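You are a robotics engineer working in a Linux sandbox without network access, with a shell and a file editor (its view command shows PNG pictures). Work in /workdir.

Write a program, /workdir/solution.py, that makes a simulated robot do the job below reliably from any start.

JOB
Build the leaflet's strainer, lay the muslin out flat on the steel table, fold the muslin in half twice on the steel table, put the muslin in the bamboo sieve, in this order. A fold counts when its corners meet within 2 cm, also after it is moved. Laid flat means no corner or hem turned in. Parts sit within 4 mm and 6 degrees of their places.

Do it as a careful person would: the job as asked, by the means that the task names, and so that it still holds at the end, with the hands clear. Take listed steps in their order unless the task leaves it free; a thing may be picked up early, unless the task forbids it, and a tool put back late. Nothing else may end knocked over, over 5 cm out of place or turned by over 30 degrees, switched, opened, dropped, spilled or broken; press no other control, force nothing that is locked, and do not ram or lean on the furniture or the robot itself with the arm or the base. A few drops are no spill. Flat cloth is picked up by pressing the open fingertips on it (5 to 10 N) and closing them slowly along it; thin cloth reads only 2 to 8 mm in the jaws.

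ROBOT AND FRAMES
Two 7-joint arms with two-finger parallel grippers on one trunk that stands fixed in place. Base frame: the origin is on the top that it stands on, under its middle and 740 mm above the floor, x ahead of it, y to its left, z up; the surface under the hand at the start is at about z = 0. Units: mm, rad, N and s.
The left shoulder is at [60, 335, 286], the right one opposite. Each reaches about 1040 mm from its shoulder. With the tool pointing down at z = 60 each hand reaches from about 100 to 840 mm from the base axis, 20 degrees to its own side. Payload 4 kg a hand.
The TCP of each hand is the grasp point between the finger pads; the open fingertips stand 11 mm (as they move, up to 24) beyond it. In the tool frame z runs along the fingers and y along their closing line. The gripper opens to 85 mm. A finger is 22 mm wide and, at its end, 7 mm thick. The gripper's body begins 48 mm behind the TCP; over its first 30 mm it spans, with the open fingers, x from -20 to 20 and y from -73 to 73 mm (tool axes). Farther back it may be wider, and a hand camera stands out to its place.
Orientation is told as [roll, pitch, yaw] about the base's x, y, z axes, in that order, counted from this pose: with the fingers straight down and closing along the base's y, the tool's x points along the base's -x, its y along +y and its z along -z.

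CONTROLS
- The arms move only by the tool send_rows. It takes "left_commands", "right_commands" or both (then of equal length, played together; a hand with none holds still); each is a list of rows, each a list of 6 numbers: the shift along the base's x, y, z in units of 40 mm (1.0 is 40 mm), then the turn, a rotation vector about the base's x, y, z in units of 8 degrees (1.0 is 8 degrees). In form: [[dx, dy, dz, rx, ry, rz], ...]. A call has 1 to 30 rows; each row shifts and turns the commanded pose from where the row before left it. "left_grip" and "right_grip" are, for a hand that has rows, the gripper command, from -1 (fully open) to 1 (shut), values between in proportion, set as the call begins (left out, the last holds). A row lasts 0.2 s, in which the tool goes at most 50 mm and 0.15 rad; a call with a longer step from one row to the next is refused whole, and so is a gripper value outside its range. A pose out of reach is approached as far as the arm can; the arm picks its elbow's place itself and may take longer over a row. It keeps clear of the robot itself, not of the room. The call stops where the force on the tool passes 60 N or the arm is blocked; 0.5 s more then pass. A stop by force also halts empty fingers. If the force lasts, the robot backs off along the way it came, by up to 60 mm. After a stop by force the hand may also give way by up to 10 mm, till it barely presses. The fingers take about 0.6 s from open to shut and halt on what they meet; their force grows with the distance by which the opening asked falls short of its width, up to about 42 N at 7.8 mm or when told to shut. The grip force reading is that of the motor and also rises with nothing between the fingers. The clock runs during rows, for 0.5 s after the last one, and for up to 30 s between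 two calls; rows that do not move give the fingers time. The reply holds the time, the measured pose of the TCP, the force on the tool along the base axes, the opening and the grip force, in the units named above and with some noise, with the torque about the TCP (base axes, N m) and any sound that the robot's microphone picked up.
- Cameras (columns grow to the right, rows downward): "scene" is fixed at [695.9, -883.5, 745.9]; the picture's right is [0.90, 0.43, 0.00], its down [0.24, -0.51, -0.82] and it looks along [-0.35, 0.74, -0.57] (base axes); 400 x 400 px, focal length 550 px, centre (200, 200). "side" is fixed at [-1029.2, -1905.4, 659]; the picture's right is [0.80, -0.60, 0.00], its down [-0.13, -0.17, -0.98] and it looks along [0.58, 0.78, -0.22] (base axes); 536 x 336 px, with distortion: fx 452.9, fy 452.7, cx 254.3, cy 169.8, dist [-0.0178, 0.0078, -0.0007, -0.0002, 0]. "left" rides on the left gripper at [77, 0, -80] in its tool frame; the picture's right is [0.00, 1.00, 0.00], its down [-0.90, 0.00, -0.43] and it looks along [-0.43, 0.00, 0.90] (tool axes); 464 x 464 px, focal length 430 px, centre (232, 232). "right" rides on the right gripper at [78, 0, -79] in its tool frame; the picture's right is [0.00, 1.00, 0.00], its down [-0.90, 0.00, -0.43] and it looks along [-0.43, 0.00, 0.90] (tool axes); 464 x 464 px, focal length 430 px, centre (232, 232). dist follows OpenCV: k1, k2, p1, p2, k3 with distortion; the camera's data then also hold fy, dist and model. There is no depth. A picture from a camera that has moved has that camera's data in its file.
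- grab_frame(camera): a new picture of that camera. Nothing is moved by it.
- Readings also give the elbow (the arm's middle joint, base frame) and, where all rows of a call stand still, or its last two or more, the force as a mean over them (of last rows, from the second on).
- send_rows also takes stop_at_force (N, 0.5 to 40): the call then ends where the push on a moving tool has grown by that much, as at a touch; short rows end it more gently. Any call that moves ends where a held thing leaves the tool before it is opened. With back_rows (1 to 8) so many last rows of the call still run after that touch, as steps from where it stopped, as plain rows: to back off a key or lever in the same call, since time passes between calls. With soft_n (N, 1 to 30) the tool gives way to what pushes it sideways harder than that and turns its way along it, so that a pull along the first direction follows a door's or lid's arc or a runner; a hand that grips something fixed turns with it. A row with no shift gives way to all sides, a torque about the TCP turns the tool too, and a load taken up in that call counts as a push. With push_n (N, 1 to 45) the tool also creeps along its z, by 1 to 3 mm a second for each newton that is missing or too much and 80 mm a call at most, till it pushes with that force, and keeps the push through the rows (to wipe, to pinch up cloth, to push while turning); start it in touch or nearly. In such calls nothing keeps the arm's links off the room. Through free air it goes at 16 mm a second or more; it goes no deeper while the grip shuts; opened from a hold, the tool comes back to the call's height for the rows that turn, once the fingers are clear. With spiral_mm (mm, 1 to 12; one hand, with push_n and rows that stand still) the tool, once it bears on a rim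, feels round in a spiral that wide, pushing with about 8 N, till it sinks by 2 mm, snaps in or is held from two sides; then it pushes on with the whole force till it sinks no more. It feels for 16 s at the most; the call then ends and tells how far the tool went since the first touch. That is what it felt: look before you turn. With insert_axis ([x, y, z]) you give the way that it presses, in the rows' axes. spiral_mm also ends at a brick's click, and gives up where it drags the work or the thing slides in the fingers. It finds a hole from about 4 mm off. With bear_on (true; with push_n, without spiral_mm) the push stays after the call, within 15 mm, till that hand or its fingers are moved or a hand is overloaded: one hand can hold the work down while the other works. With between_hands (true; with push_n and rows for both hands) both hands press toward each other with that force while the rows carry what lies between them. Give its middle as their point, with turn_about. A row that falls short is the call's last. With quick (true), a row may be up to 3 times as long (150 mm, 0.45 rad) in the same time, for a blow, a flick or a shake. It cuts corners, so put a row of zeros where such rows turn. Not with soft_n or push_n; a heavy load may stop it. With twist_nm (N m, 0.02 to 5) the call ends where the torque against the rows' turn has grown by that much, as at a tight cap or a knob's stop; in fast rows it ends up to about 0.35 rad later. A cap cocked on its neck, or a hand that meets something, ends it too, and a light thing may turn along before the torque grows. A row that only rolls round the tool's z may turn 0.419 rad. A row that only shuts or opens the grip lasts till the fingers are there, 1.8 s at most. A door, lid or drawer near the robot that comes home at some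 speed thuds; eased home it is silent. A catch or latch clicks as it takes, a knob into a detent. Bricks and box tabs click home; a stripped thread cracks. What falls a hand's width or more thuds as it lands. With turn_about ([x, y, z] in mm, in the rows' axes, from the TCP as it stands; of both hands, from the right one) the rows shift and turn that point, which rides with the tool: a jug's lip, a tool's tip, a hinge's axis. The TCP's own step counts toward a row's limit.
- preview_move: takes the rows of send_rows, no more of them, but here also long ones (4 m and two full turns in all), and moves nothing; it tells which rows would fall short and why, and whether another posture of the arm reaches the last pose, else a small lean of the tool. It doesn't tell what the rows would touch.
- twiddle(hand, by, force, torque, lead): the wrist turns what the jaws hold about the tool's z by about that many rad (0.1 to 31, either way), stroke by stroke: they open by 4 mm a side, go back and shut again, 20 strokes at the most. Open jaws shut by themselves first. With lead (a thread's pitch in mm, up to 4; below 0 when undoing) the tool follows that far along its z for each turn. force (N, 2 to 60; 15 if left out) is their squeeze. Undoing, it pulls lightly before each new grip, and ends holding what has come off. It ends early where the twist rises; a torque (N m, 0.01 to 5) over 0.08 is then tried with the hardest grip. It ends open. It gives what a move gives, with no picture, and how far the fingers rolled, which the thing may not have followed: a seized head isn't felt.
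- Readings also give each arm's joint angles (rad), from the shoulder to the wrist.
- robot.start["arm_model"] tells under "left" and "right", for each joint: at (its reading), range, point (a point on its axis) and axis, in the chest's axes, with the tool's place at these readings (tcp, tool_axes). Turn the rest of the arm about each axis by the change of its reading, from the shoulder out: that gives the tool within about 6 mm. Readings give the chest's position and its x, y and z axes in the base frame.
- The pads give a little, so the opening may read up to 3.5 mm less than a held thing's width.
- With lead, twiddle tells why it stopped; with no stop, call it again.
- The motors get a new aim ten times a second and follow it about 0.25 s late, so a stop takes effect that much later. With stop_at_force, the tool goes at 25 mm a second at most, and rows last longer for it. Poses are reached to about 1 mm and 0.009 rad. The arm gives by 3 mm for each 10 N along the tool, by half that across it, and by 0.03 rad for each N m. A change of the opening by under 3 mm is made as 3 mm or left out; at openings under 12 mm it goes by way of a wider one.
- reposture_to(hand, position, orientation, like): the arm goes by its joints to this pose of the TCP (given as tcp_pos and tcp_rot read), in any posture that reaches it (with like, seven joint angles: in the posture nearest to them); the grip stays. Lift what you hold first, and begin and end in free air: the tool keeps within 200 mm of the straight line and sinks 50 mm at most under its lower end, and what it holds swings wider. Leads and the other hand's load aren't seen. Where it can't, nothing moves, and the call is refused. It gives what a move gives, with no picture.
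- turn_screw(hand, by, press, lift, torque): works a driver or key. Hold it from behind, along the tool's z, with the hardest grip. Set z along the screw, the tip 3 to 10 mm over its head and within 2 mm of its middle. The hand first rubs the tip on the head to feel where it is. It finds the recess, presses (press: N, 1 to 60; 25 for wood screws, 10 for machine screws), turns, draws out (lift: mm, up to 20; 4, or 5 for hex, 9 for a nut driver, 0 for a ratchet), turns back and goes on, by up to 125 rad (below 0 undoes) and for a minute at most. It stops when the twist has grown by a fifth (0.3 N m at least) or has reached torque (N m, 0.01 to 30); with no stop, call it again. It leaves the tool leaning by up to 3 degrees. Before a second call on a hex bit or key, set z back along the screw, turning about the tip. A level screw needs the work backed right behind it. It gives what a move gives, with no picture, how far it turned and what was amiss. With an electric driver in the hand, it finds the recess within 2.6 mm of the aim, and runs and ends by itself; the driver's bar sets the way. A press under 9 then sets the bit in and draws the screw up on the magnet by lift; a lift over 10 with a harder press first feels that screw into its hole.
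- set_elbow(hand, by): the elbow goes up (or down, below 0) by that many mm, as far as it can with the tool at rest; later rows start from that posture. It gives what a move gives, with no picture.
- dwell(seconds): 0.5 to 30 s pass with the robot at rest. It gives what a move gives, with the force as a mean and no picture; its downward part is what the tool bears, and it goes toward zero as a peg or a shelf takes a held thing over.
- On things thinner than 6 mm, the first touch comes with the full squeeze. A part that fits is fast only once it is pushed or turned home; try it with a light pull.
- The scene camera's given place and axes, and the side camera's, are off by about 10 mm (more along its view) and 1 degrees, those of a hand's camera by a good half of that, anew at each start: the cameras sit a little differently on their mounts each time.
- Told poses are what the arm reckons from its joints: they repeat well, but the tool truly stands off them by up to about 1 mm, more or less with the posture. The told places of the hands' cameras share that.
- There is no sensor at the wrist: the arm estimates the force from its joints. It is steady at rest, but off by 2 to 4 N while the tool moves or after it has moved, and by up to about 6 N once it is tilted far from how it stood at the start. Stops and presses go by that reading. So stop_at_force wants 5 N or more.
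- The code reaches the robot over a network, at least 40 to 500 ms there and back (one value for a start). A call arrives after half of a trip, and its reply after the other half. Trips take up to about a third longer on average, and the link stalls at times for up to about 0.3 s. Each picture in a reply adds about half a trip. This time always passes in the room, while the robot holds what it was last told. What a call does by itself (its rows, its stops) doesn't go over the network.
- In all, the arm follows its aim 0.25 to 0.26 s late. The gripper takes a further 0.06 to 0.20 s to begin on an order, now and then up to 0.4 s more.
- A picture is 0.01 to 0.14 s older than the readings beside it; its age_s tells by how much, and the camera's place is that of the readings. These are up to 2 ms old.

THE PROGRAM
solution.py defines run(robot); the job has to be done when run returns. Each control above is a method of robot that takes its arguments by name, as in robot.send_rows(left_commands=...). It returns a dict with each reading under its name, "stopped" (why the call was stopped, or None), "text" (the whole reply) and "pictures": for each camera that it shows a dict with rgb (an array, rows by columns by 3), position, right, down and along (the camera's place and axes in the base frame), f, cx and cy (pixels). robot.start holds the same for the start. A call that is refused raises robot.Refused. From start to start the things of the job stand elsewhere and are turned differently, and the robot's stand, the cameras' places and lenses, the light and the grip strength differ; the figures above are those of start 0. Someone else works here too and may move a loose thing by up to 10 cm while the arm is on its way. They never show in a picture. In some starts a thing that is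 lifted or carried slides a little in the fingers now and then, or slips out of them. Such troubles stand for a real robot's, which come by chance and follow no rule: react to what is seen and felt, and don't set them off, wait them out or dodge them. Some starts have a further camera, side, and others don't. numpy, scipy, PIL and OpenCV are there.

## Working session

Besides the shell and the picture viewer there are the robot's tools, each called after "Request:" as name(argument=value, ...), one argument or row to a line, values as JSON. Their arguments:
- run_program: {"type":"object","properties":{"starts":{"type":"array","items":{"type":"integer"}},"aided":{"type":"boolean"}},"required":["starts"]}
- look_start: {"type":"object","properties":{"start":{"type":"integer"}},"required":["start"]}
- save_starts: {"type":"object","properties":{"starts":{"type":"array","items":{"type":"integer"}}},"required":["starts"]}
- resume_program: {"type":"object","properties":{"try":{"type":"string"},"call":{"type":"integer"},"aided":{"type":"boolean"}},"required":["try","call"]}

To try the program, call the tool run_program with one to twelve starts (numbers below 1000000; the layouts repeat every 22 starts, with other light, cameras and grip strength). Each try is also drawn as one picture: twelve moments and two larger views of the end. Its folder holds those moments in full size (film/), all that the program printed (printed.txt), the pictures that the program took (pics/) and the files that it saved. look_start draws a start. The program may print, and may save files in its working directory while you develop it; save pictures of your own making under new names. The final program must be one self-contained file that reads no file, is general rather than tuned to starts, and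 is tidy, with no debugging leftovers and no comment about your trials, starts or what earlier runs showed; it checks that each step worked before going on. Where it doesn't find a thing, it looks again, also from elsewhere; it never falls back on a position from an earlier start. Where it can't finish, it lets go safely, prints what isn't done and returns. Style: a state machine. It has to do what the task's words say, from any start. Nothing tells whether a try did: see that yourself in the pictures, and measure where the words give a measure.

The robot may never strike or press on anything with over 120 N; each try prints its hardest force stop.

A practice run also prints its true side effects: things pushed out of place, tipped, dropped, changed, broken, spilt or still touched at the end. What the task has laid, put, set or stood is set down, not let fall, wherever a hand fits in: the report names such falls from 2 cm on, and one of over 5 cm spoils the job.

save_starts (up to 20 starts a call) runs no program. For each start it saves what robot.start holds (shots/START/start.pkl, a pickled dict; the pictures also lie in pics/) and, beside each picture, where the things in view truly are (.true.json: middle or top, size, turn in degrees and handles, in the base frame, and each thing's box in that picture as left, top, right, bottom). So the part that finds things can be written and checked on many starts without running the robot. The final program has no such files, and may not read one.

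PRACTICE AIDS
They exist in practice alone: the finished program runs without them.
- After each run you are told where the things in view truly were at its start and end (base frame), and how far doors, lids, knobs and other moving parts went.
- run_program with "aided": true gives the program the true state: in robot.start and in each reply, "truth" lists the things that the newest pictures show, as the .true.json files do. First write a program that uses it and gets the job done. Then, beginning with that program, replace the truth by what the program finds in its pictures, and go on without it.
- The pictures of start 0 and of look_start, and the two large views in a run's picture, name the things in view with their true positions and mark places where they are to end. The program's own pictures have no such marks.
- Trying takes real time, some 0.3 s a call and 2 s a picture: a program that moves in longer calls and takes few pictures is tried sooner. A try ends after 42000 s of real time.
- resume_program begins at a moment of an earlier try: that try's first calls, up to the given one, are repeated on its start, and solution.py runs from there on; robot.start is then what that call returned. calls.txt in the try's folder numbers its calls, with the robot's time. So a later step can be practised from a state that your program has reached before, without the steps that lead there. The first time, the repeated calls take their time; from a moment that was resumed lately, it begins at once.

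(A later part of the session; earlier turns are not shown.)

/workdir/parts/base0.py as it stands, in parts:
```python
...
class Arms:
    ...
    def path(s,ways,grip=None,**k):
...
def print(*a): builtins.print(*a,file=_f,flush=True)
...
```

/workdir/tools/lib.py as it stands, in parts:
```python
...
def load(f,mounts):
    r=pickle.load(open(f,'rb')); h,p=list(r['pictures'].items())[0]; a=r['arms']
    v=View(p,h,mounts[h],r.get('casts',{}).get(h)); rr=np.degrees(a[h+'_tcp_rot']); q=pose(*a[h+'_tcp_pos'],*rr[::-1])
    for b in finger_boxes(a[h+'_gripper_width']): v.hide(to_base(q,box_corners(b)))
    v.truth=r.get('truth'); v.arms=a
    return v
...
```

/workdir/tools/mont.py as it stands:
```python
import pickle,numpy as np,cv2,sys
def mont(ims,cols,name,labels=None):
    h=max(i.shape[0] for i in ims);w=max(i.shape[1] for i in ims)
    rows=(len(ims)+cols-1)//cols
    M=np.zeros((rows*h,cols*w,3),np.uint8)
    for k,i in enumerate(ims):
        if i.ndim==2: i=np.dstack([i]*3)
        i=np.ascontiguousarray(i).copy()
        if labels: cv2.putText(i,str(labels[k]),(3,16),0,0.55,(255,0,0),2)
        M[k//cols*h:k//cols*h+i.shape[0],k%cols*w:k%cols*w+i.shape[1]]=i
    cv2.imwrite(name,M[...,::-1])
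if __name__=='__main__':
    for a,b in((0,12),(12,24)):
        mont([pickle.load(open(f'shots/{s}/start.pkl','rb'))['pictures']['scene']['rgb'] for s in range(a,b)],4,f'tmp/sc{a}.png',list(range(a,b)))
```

```bash
cd /workdir && python3 tools/fs.py 046 | cut -c1-420; diff tmp/src_042/60_courses.py src/60_courses.py
```

```text
== 046_start59

315 FOLD 0 [2.27, 1.64, 0.85, 1.43] h |b l1(-6,22,2) r2(-24,25,1) h h |u l0(29,24,9) l1(11,23,14) r2(22,22,22) r3(34,25,20) s s =>5,29,280,283,285,288 |s 0(22,148,9) 1(-5,142,15) 2(44,-134,15) 3(46,-139,16)
      349 L 0.45 284,158,303,151 d2,7,7,12 t5,29,280,283,285,288 s s
      365 L 0.47 294,154,313,156 d1,3,4,11 t8,23,290,292,296,299
365 FOLD 1 [1.39] h |m 0(145,77,8) 1(150,54,12) 2(-144,81,5) 3(-147,88,7) |p 0(135,76,8) 1(136,54,13) 2(-133,75,5) 3(-137,83,6) |h 0(39,10,5) 1(35,38,40) 2(-20,61,35) 3(12,-7,1) =>29,45,62,65,74,84 |s 0(-126,-14,1) 1(-118,47,5) 2(-136,69,1) 3(-165,3,14)
      383 L 0.24 165,156,146,143 d7,10,9,0 t29,45,62,65,74,84
389 STOW 2.47 h |b |h 0(-32,10,101) 1(-31,-58,149) 2(0,-83,150) 3(27,13,105)
      END 0.99 0.0 31, 56, 90, 94, 103, 119
== 046_start60

281 FOLD 0 [2.38, 1.65, 0.61, 1.99] h |b l1(-6,19,13) r2(-16,25,8) h h |u l0(34,25,4) l1(24,21,4) r2(29,24,6) r3(40,14,1) s s =>5,8,278,281,284,287 |s 0(45,144,3) 1(40,137,4) 2(60,-143,5) 3(60,-140,1)
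      314 L 0.46 286,158,316,149 d2,2,12,15 t5,8,278,281,284,287 s s s s
      344 L 0.45 297,153,304,147 d4,3,0,2 t8,12,298,300,305,307
344 FOLD 1 [1.12, 1.00] h |b l2(-9,23,4) l3(-16,22,1) h h |u l0(45,29,3) l1(45,16,2) l2(22,21,13) l3(10,20,18) s s =>9,12,14,15,23,23 |s 0(34,90,3) 1(36,81,2) 2(22,82,5) 3(18,82,16) SETBACK the muslin is not in v
      390 L 0.17 196,140,142,115 d24,7,14,2 t40,69,118,124,145,155
396 STOW inf SETBACK the folded muslin is o SHIFT SETBACK the muslin is not in v SETBACK the muslin is not in v
== 046_start61

237 FOLD 0 [3.04, 2.04, 2.11, 1.89] h |b l2(-7,23,1) r1(-12,18,4) h h |u l2(4,21,16) l3(42,19,1) r0(31,28,1) r1(15,25,13) s s =>29,44,266,274,276,288 |s 0(66,-142,1) 1(42,-132,12) 2(14,140,17) 3(54,134,1)
      273 L 0.48 283,176,303,153 d2,1,19,20 t29,44,266,274,276,288
273 FOLD 1 [0.60, 0.43] h |m 0(-136,105,1) 1(-126,80,12) 2(145,46,17) 3(140,86,1) |p 0(-123,106,1) 1(-110,81,12) 2(138,42,17) 3(133,83,1) |h 0(-12,113,47) 1(-16,92,72) 2(11,45,31) 3(11,76,32) =>20,25,32,41,43,60 |s 0(-131,100,1) 1(-110,79,15) 2(-122,40,1) 3(-119,60,1)
      290 L 0.26 156,153,195,148 d5,2,9,27 t20,25,32,41,43,60
296 STOW 2.25 h |b |h 0(-5,-106,160) 1(-8,-60,140) 2(14,-15,128) 3(18,-38,124)
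      END 1.0 0.0 22, 27, 39, 42, 66, 80
== 046_start62

== 046_start63

== 046_start64

175 FOLD 0 [3.32, 1.97, inf, 5.32] h |b l2(-13,46,8) r1(-5,41,10) h h |u l2(8,43,14) l3(29,47,1) r1(35,36,12) s s =>23,23,271,277,277,281 |s 0(76,-134,7) 1(53,-131,4) 2(29,139,9) 3(49,145,1)
      212 L 0.48 287,165,303,162 d3,5,15,18 t23,23,271,277,277,281 s s sX s s s
      245 L 0.49 303,161,306,163 d2,14,1,0 t29,36,298,298,304,308
245 FOLD 1 [0.78, 0.62] h |m 0(151,-74,7) 1(152,-39,1) 2(-147,-48,7) 3(-154,-76,1) |p 0(137,-73,7) 1(137,-37,1) 2(-132,-47,5) 3(-141,-74,1) |h 0(17,-60,29) 1(15,-43,43) 2(-14,-57,45) 3(-3,-76,36) =>48,48,56,94,101,131 |s 0(-36,-53,1) 1(-6,-16,1) 2(-130,-58,1) 3(-87,-77,1)
      262 L 0.22 164,142,161,136 d3,7,1,16 t48,48,56,94,101,131 s sX s
      277 L 0.23 162,144,157,141 d2,6,16,3 t38,52,53,88,91,137
284 STOW 1.65 h |b r0(53,-8,1) r1(14,-44,1) |h 0(-18,-41,148) 1(-24,-32,158) 2(10,-56,165) 3(-5,-66,163)
      END 1.0 0.0 13, 17, 18, 25, 27, 40
== 046_start65

305 FOLD 0 [3.87, inf, 2.23, 3.67] h |b l0(-9,28,9) r3(-11,18,3) h h |u l0(22,24,16) l1(29,-5,1) r2(41,23,1) r3(6,17,18) s s =>25,36,245,248,279,282 |s 0(43,138,10) 1(39,104,2) 2(41,-141,1) 3(20,-143,14)
      341 L 0.47 278,160,305,164 d1,6,17,15 t25,36,245,248,279,282 s s s s s s
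      383 L 0.49 309,161,299,160 d6,26,1,5 t32,38,269,279,303,315
383 FOLD 1 [inf, inf] SETBACK the muslin's corners a SHIFT
      394 L 0.5 308,162,309,162 d4,24,2,3 t32,37,269,279,303,314
394 FOLD 1 [3.32, 1.52] h |b l2(-10,23,1) l3(-0,-4,15) h h |u l0(38,-7,6) l1(3,2,2) l2(10,19,16) l3(27,-6,10) s s =>12,23,24,29,33,35 |s 0(50,55,5) 1(16,62,2) 2(41,81,14) 3(40,59,7)
      428 L 0.25 157,149,163,158 d4,6,7,4 t12,23,24,29,33,35
433 STOW 0.48 h |b |h 0(3,-61,128) 1(-15,-72,158) 2(17,-85,155) 3(4,-55,144)
      END 1.0 0.0 16, 22, 23, 30, 33, 37
== 046_start66

369 FOLD 0 [1.69, 1.60, 1.63, 1.52] h |b l1(-13,47,1) r2(-17,54,1) h h |u l1(33,33,10) s s =>16,23,259,265,274,282 |s 0(52,138,1) 1(38,122,10) 2(45,-143,8) 3(59,-136,7)
      403 L 0.44 291,155,287,149 d16,20,2,2 t16,23,259,265,274,282 s s s s s s
      443 L 0.52 239,192,304,277 d59,3,10,0 t92,143,197,299,306,389
443 FOLD 1 [0.35, 0.05] h SETBACK the muslin's edge is n
      450 L 0.52 241,193,303,280 d61,2,10,1 t92,143,197,299,306,389
450 FOLD 1 [0.35, 0.05] h |b l3(-20,22,3) SETBACK the muslin is not betw
== 046_start67

249 FOLD 0 [3.28, 2.61, inf, inf] h |b l1(-9,16,1) r2(-2,30,1) h h |u l0(33,28,6) l1(8,18,14) r2(27,21,20) r3(47,15,14) s s =>17,21,277,279,285,288 |s 0(38,148,2) 1(31,140,20) 2(42,-139,16) 3(55,-136,6)
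      284 L 0.45 306,153,285,156 d21,11,4,3 t17,21,277,279,285,288 s s s s
      311 L 0.46 311,150,305,152 d1,9,1,6 t21,22,289,292,300,303
311 FOLD 1 [inf, 2.58] h |b r2(-8,7,14) r3(-4,23,1) h h |u r0(26,39,3) r1(16,30,19) r2(38,12,2) r3(15,23,20) s s =>12,19,23,30,33,35 |s 0(63,-85,2) 1(52,-82,17) 2(69,-56,4) 3(42,-78,11)
      344 L 0.24 153,167,160,143 d0,13,4,12 t12,19,23,30,33,35 s s s s
      371 L 0.24 150,150,158,161 d5,3,4,6 t15,18,19,40,46,48
377 STOW 1.13 h |b |h 0(5,-72,120) 1(18,-69,135) 2(7,-62,136) 3(4,-95,200)
      END 1.0 0.0 14, 19, 19, 66, 69, 75
== 046_start68

== 046_start69

== 046_start70

7a8
> CREEP = 13           # how far a pinch at a hem draws the cloth along
19d19
<     creep: float     # how far a pinch draws it along
22c22
< STACKS = (Stack((HEM, HEM), 34, 2, 2.5, 28, 8), Stack((HEM, 156), 37, 3, 4.5, 33, 12), Stack((158, 155), 41, 4, 8, 0, 0))
---
> STACKS = (Stack((HEM, HEM), 34, 2, 2.5, 33), Stack((HEM, 156), 40, 3, 4.5, 36), Stack((158, 155), 41, 4, 8, 0))
30a31,40
> def moved(poses, way, distances):
>     """The two hands' poses, each moved so far along this way."""
>     return {hand: poses[hand] + pose(*distance * way) for hand, distance in zip(HANDS, distances)}
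> 
> 
> def offset(sides):
>     """How far to the left hand's side a cloth lies whose two side edges lie so much farther out than expected."""
>     return np.nansum(sides * [1, -1]) / max(1, np.isfinite(sides).sum())
> 
> 
104,105c114,115
<     start, span, grip = edge_grip(a, b, stack)
<     end = placed(edge_pose(d, c), pose(-stack.flap))
---
>     start, span, grip = edge_grip(a, b, stack, [V['fi'] if stack is STACKS[0] else END_INSET] * 2)
>     end = placed(edge_pose(d, c), pose(-stack.flap - CREEP))
107,110c117
<     run, rest = length(way[:2]), stack.skim + 4
<     arc = ((0.04, 0.09 * run, 0), (0.25, 0.29 * run, 0), (0.48, 0.37 * run, 5), (0.7, 0.3 * run, 15),
<            (1 - 30 / run, 38 + rest, 25), (1, rest, 25))
<     span = min(span - 1, length(d - c) - 2 * END_INSET)
---
>     arc = ((0.04, 24, 0), (0.25, 76, 0), (0.48, 100, 0), (0.68, 86, 0), (0.88, 45, 5), (1, stack.skim + 8, 30))
117c124,131
<     return np.array([(a + d) / 2, (b + c) / 2, c, d])
---
>     return np.array([(a + d) / 2, (b + c) / 2, c, d]) - CREEP * unit(d - a)
> 
> 
> def middle_grip(corners):
>     """Where to pinch halfway between the first two corners and the other two: as for an edge."""
>     left, right = (corners[:2] + corners[:1:-1]) / 2
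>     middle, span = edge_pose(left, right), length(left - right) - 2 * END_INSET
>     return middle, span, line(middle, span)
121c135
<     """The way of the folded muslin's first two corners up and into the sieve, with the rest trailing behind them."""
---
>     """The way of the folded muslin's first two corners up and into the sieve, with the rest trailing over its rim."""
125,130c139,142
<     end = 25 - length(a + b - c - d) / 4
<     lift = [placed(start, pose(ahead, 0, z)) for ahead, z in ((4, 45), (50, 130), (90, 190))]
<     lay = [placed(floor, pose(end + behind, 0, z)) for behind, z in ((148, 225), (148, 150), (70, 95), (20, 42), (0, 8))]
<     carry = between(lift[-1], lay[0], 4)[:-1]
<     carry[:, 2] = lay[0][2]
<     return [grip] + [line(p, span - 3) for p in lift + list(carry) + lay]
---
>     end = 20 - length(a + b - c - d) / 4
>     lift = [placed(start, pose(ahead, 0, z)) for ahead, z in ((4, 45), (40, 130), (60, 190))]
>     lay = [placed(floor, pose(end + behind, 0, z)) for behind, z in ((230, 190), (215, 150), (95, 95), (20, 42), (0, 8))]
>     return [grip] + [line(p, span - 3) for p in lift + list(between(lift[-1], lay[0], 4)) + lay[1:]]
133,136c145,148
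< def trailing(start, middle, angle, tilt):
<     """The way of a line of cloth up till the rest hangs free, and its way down so that the rest trails into a lane."""
<     drop = HEM - 15
<     end = placed(pose(*middle, 0, start[YAW] + wrap(angle - start[YAW])), pose(HEM / 2 - 32))
---
> def trailing(start, middle, angle, depth, tilt):
>     """The way of a line of cloth up till so much hangs free below it, and its way down so that this trails into a lane."""
>     drop = depth - 15
>     end = placed(pose(*middle, 0, start[YAW] + wrap(angle - start[YAW])), pose(0.4 * depth))
143,147c155,159
< def lanes_in(room):
<     """For each direction of laying, the cost and the best place for the open muslin's middle."""
<     middles = Grid((220, -60), (460, 300), 10).points.reshape(-1, 2)
<     rim = np.array([p for p in itertools.product(np.linspace(-HEM / 2, HEM / 2, 9), repeat=2) if HEM / 2 in np.abs(p)])
<     corners = box_corners([(-HEM / 2, HEM / 2)] * 2)
---
> def lanes_in(room, stack):
>     """For each direction of laying, the cost and the best place for the muslin's middle."""
>     middles, half = Grid((220, -60), (460, 300), 10).points.reshape(-1, 2), np.flip(stack.size) / 2
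>     rim = half * [p for p in itertools.product(np.linspace(-1, 1, 9), repeat=2) if 1 in np.abs(p)]
>     corners = half * box_corners([(-1, 1)] * 2)
159a172
>         costs += (length(middles - [360, 0]) / 900) ** 2
182c195
<     """The two best places for holding the cloth with these corners down against a stroke from this start."""
---
>     """The best places for holding the cloth with these corners down against a stroke from this start."""
184,186c197,199
<               for aside in (0, 60, 100) for back in (140, 180, 110, 85, 65) for side in (1, -1)[:1 + bool(aside)]
<               if np.hypot(back, aside) > 115)
<     return [place for place in places if cv2.pointPolygonTest(np.float32(corners), place.tolist(), True) > 15][:2]
---
>               for aside in (0, 40, 70, 100) for back in (140, 180, 110, 85, 60, 35) for side in (1, -1)[:1 + bool(aside)]
>               if np.hypot(back, aside) > 80)
>     return [place for place in places if cv2.pointPolygonTest(np.float32(corners), place.tolist(), True) > 20][:5]
```

```bash
cd /workdir && ls tools && cat tools/lib.py tools/pk.py && grep -n "LOOK\|FOLD\|STOW\|hems" runs/046_start65/log.txt | tail -16 | cut -c1-150; ls runs/046_start65/*.pkl | tail -22 | xargs -n1 basename | tr '\n' ' '
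```

```text
col.py
corners.py
dents.py
easy.py
fake.py
fo.sh
fs.py
grip.py
hid.py
lg.sh
lib.py
looks.py
mk.sh
mont.py
moved.py
near.py
pk.py
q.sh
slips.py
sp.py
st.py
strokes.py
sub.py
summ.py
t2.py
t3.py
t_cal.py
t_dry.py
t_exam.py
t_fold.py
t_insp.py
t_lanes.py
t_plan.py
t_rigid.py
zoom.py
import glob,pickle,sys,time
sys.path.insert(0,'/workdir/tools')
from mont import mont
for f in sorted(glob.glob('/workdir/src/[1-8]*.py')): exec(compile(open(f).read(),f,'exec'))
np.set_printoptions(precision=1,suppress=True,linewidth=200)
def load(f,mounts):
    r=pickle.load(open(f,'rb')); h,p=list(r['pictures'].items())[0]; a=r['arms']
    v=View(p,h,mounts[h],r.get('casts',{}).get(h)); rr=np.degrees(a[h+'_tcp_rot']); q=pose(*a[h+'_tcp_pos'],*rr[::-1])
    for b in finger_boxes(a[h+'_gripper_width']): v.hide(to_base(q,box_corners(b)))
    v.truth=r.get('truth'); v.arms=a
    return v
def draw(v,things,sc=1):
    im=cv2.resize(v.rgb.astype(np.uint8),None,fx=sc,fy=sc,interpolation=cv2.INTER_CUBIC)
    m=cv2.resize(v.clear,im.shape[1::-1])==0; im[m]=im[m]//2+np.array([0,60,0],np.uint8)
    for t in things:
        P,_=outline_points(t,v)
        for p in v.project(to_base(t.pose,P)): cv2.circle(im,tuple(int(x) for x in np.clip((p+.5)*sc,-1e4,1e4)),0 if sc<1.5 else 1,(0,255,0),-1)
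    return im
def loadp(f):
    r=pickle.load(open(f,'rb')); return load(f,r['mounts'])
def tr(v,name): return [t for t in v.truth if name in t['name'] and 'centre' in t]
def room_of(d):
    st=pickle.load(open(d+'/state.pk','rb')); room=Room(); room.wall,room.right_edge,room.left_edge=st['table']
    room.things=[Thing(s,np.array(st[s.name])) for s in (LEAFLET,PAN,SIEVE)]; return room
def loadc(f,room):
    v=loadp(f); a=v.arms; o=OTHER[v.hand]; q=pose(*a[o+'_tcp_pos'],*np.degrees(a[o+'_tcp_rot'])[::-1])
    for *c,r in hand_balls(q,a[o+'_gripper_width']): v.hide(c+box_corners([(-r,r)]*3)@v.told_axes.T)
    return v
def ortho(views,o,c=None,half=260,cell=1.6):
    c=np.round(o.middle if c is None else c); G=Grid(tuple(c-half),tuple(c+half),cell)
    ms=[(sample(v.balanced,v.project(at_height(G.points,2))),v.from_above(v.warmth,G,2)[1]) for v in views]
    im=ms[0][0]*0.5
    for a,s in ms[::-1]: im[s]=a[s]
    im=np.clip(im,0,255).astype(np.uint8); P=lambda p:tuple(np.round(G.pixel(p)).astype(int).tolist())
    if o is not None:
        for p in o.points[::2]: cv2.circle(im,P(p),0,(0,255,0),-1)
        for p in o.hidden: cv2.circle(im,P(p),1,(255,128,0),-1)
        for t in o.tips: cv2.line(im,P(t.place),P(t.place+t.outward*(170-t.angle)/3),(255,255,0),1)
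    for t in tr(views[0],'muslin') if views[0].truth else []:
        for i,q in enumerate(t.get('own_corners',[])): cv2.circle(im,P(q),4,[(255,0,0),(0,200,0),(0,0,255),(255,0,255)][i],1)
    return im[::-1,::-1].copy()
import sys,pickle,cv2,numpy as np,glob,os
sys.path.insert(0,'tools')
from mont import mont
cols=int(sys.argv[1]); sc=float(sys.argv[2]); names=sys.argv[3:]
ims=[]
for n in names:
    r=pickle.load(open(n,'rb'))
    cam,p=list(r['pictures'].items())[0]
    im=cv2.resize(p['rgb'],None,fx=sc,fy=sc,interpolation=cv2.INTER_CUBIC if sc>1 else cv2.INTER_AREA)
    for t in r.get('truth') or []:
        for i,c in enumerate(t.get('own_corners',[])):
            d=np.array(c)-p['position']; z=d@p['along']
            if z>0: cv2.circle(im,(int(sc*(p['cx']+p['f']*(d@p['right'])/z)),int(sc*(p['cy']+p['f']*(d@p['down'])/z))),4,[(255,0,0),(0,200,0),(0,0,255),(255,0,255)][i],1)
    if cam in('left','right'): im=im[::-1,::-1]
    ims.append(im)
mont(ims,cols,'tmp/v.png',[n.split('/')[-2][-7:]+' '+os.path.basename(n)[:-4] for n in names])
109:[315 t739 r2170] hems [ nan  2.1  nan -2.4]
110:[318 t741 r2183] hems [6.5 nan 6.6 nan]
118:[341 t784 r2322] LOOK 4 0.47 [278.  160.4 305.4 163.6] [ 0.6  6.4 16.9 14.6] [455.  159.3] [([[599, 233, 10], [577, 206, 2], [450, -3, 1], [431, 6
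128:[383 t881 r2685] LOOK 4 0.49 [309.4 160.9 298.8 160.3] [ 5.7 25.6  0.8  4.9] [451.5 159.7] [([[577, 267, 11], [569, 231, 2], [432, -12, 1], [415, 
130:[383 t881 r2685] STATE FOLD
131:[383 t881 r2686] FOLD 1 [inf, inf]
136:[394 t910 r2759] LOOK 2 0.5 [307.9 161.7 308.6 161.7] [ 4.4 24.4  2.3  3.2] [333.5  72.5] [([[463, 176, 11], [454, 141, 2], [312, -99, 1], [295, -
138:[394 t910 r2759] STATE FOLD
139:[394 t910 r2761] FOLD 1 [(3.32), (1.52)]
140:[397 t917 r2771] hems [ 0.   0.  -1.5  nan]
143:[404 t927 r2827] hems [ nan -1.8  nan  6.8]
144:[407 t929 r2843] hems [3.  nan 0.3 nan]
152:[428 t975 r2999] LOOK 2 0.25 [156.8 149.3 163.3 158.2] [4.3 5.9 7.2 4.1] [374.5 139.6] [([[469, 173, 5], [456, 141, 2], [485, 151, 14], [466, 162,
154:[428 t975 r2999] STATE STOW
156:[433 t987 r3016] STOW 0.48
157:[436 t995 r3031] hems [-1.8  nan -5.7  nan]
p382.pkl p383.pkl p393.pkl p394.pkl p396.pkl p397.pkl p403.pkl p404.pkl p406.pkl p407.pkl p411.pkl p425.pkl p427.pkl p428.pkl p431.pkl p433.pkl p435.pkl p436.pkl p442.pkl p449.pkl p451.pkl p453.pkl 
```

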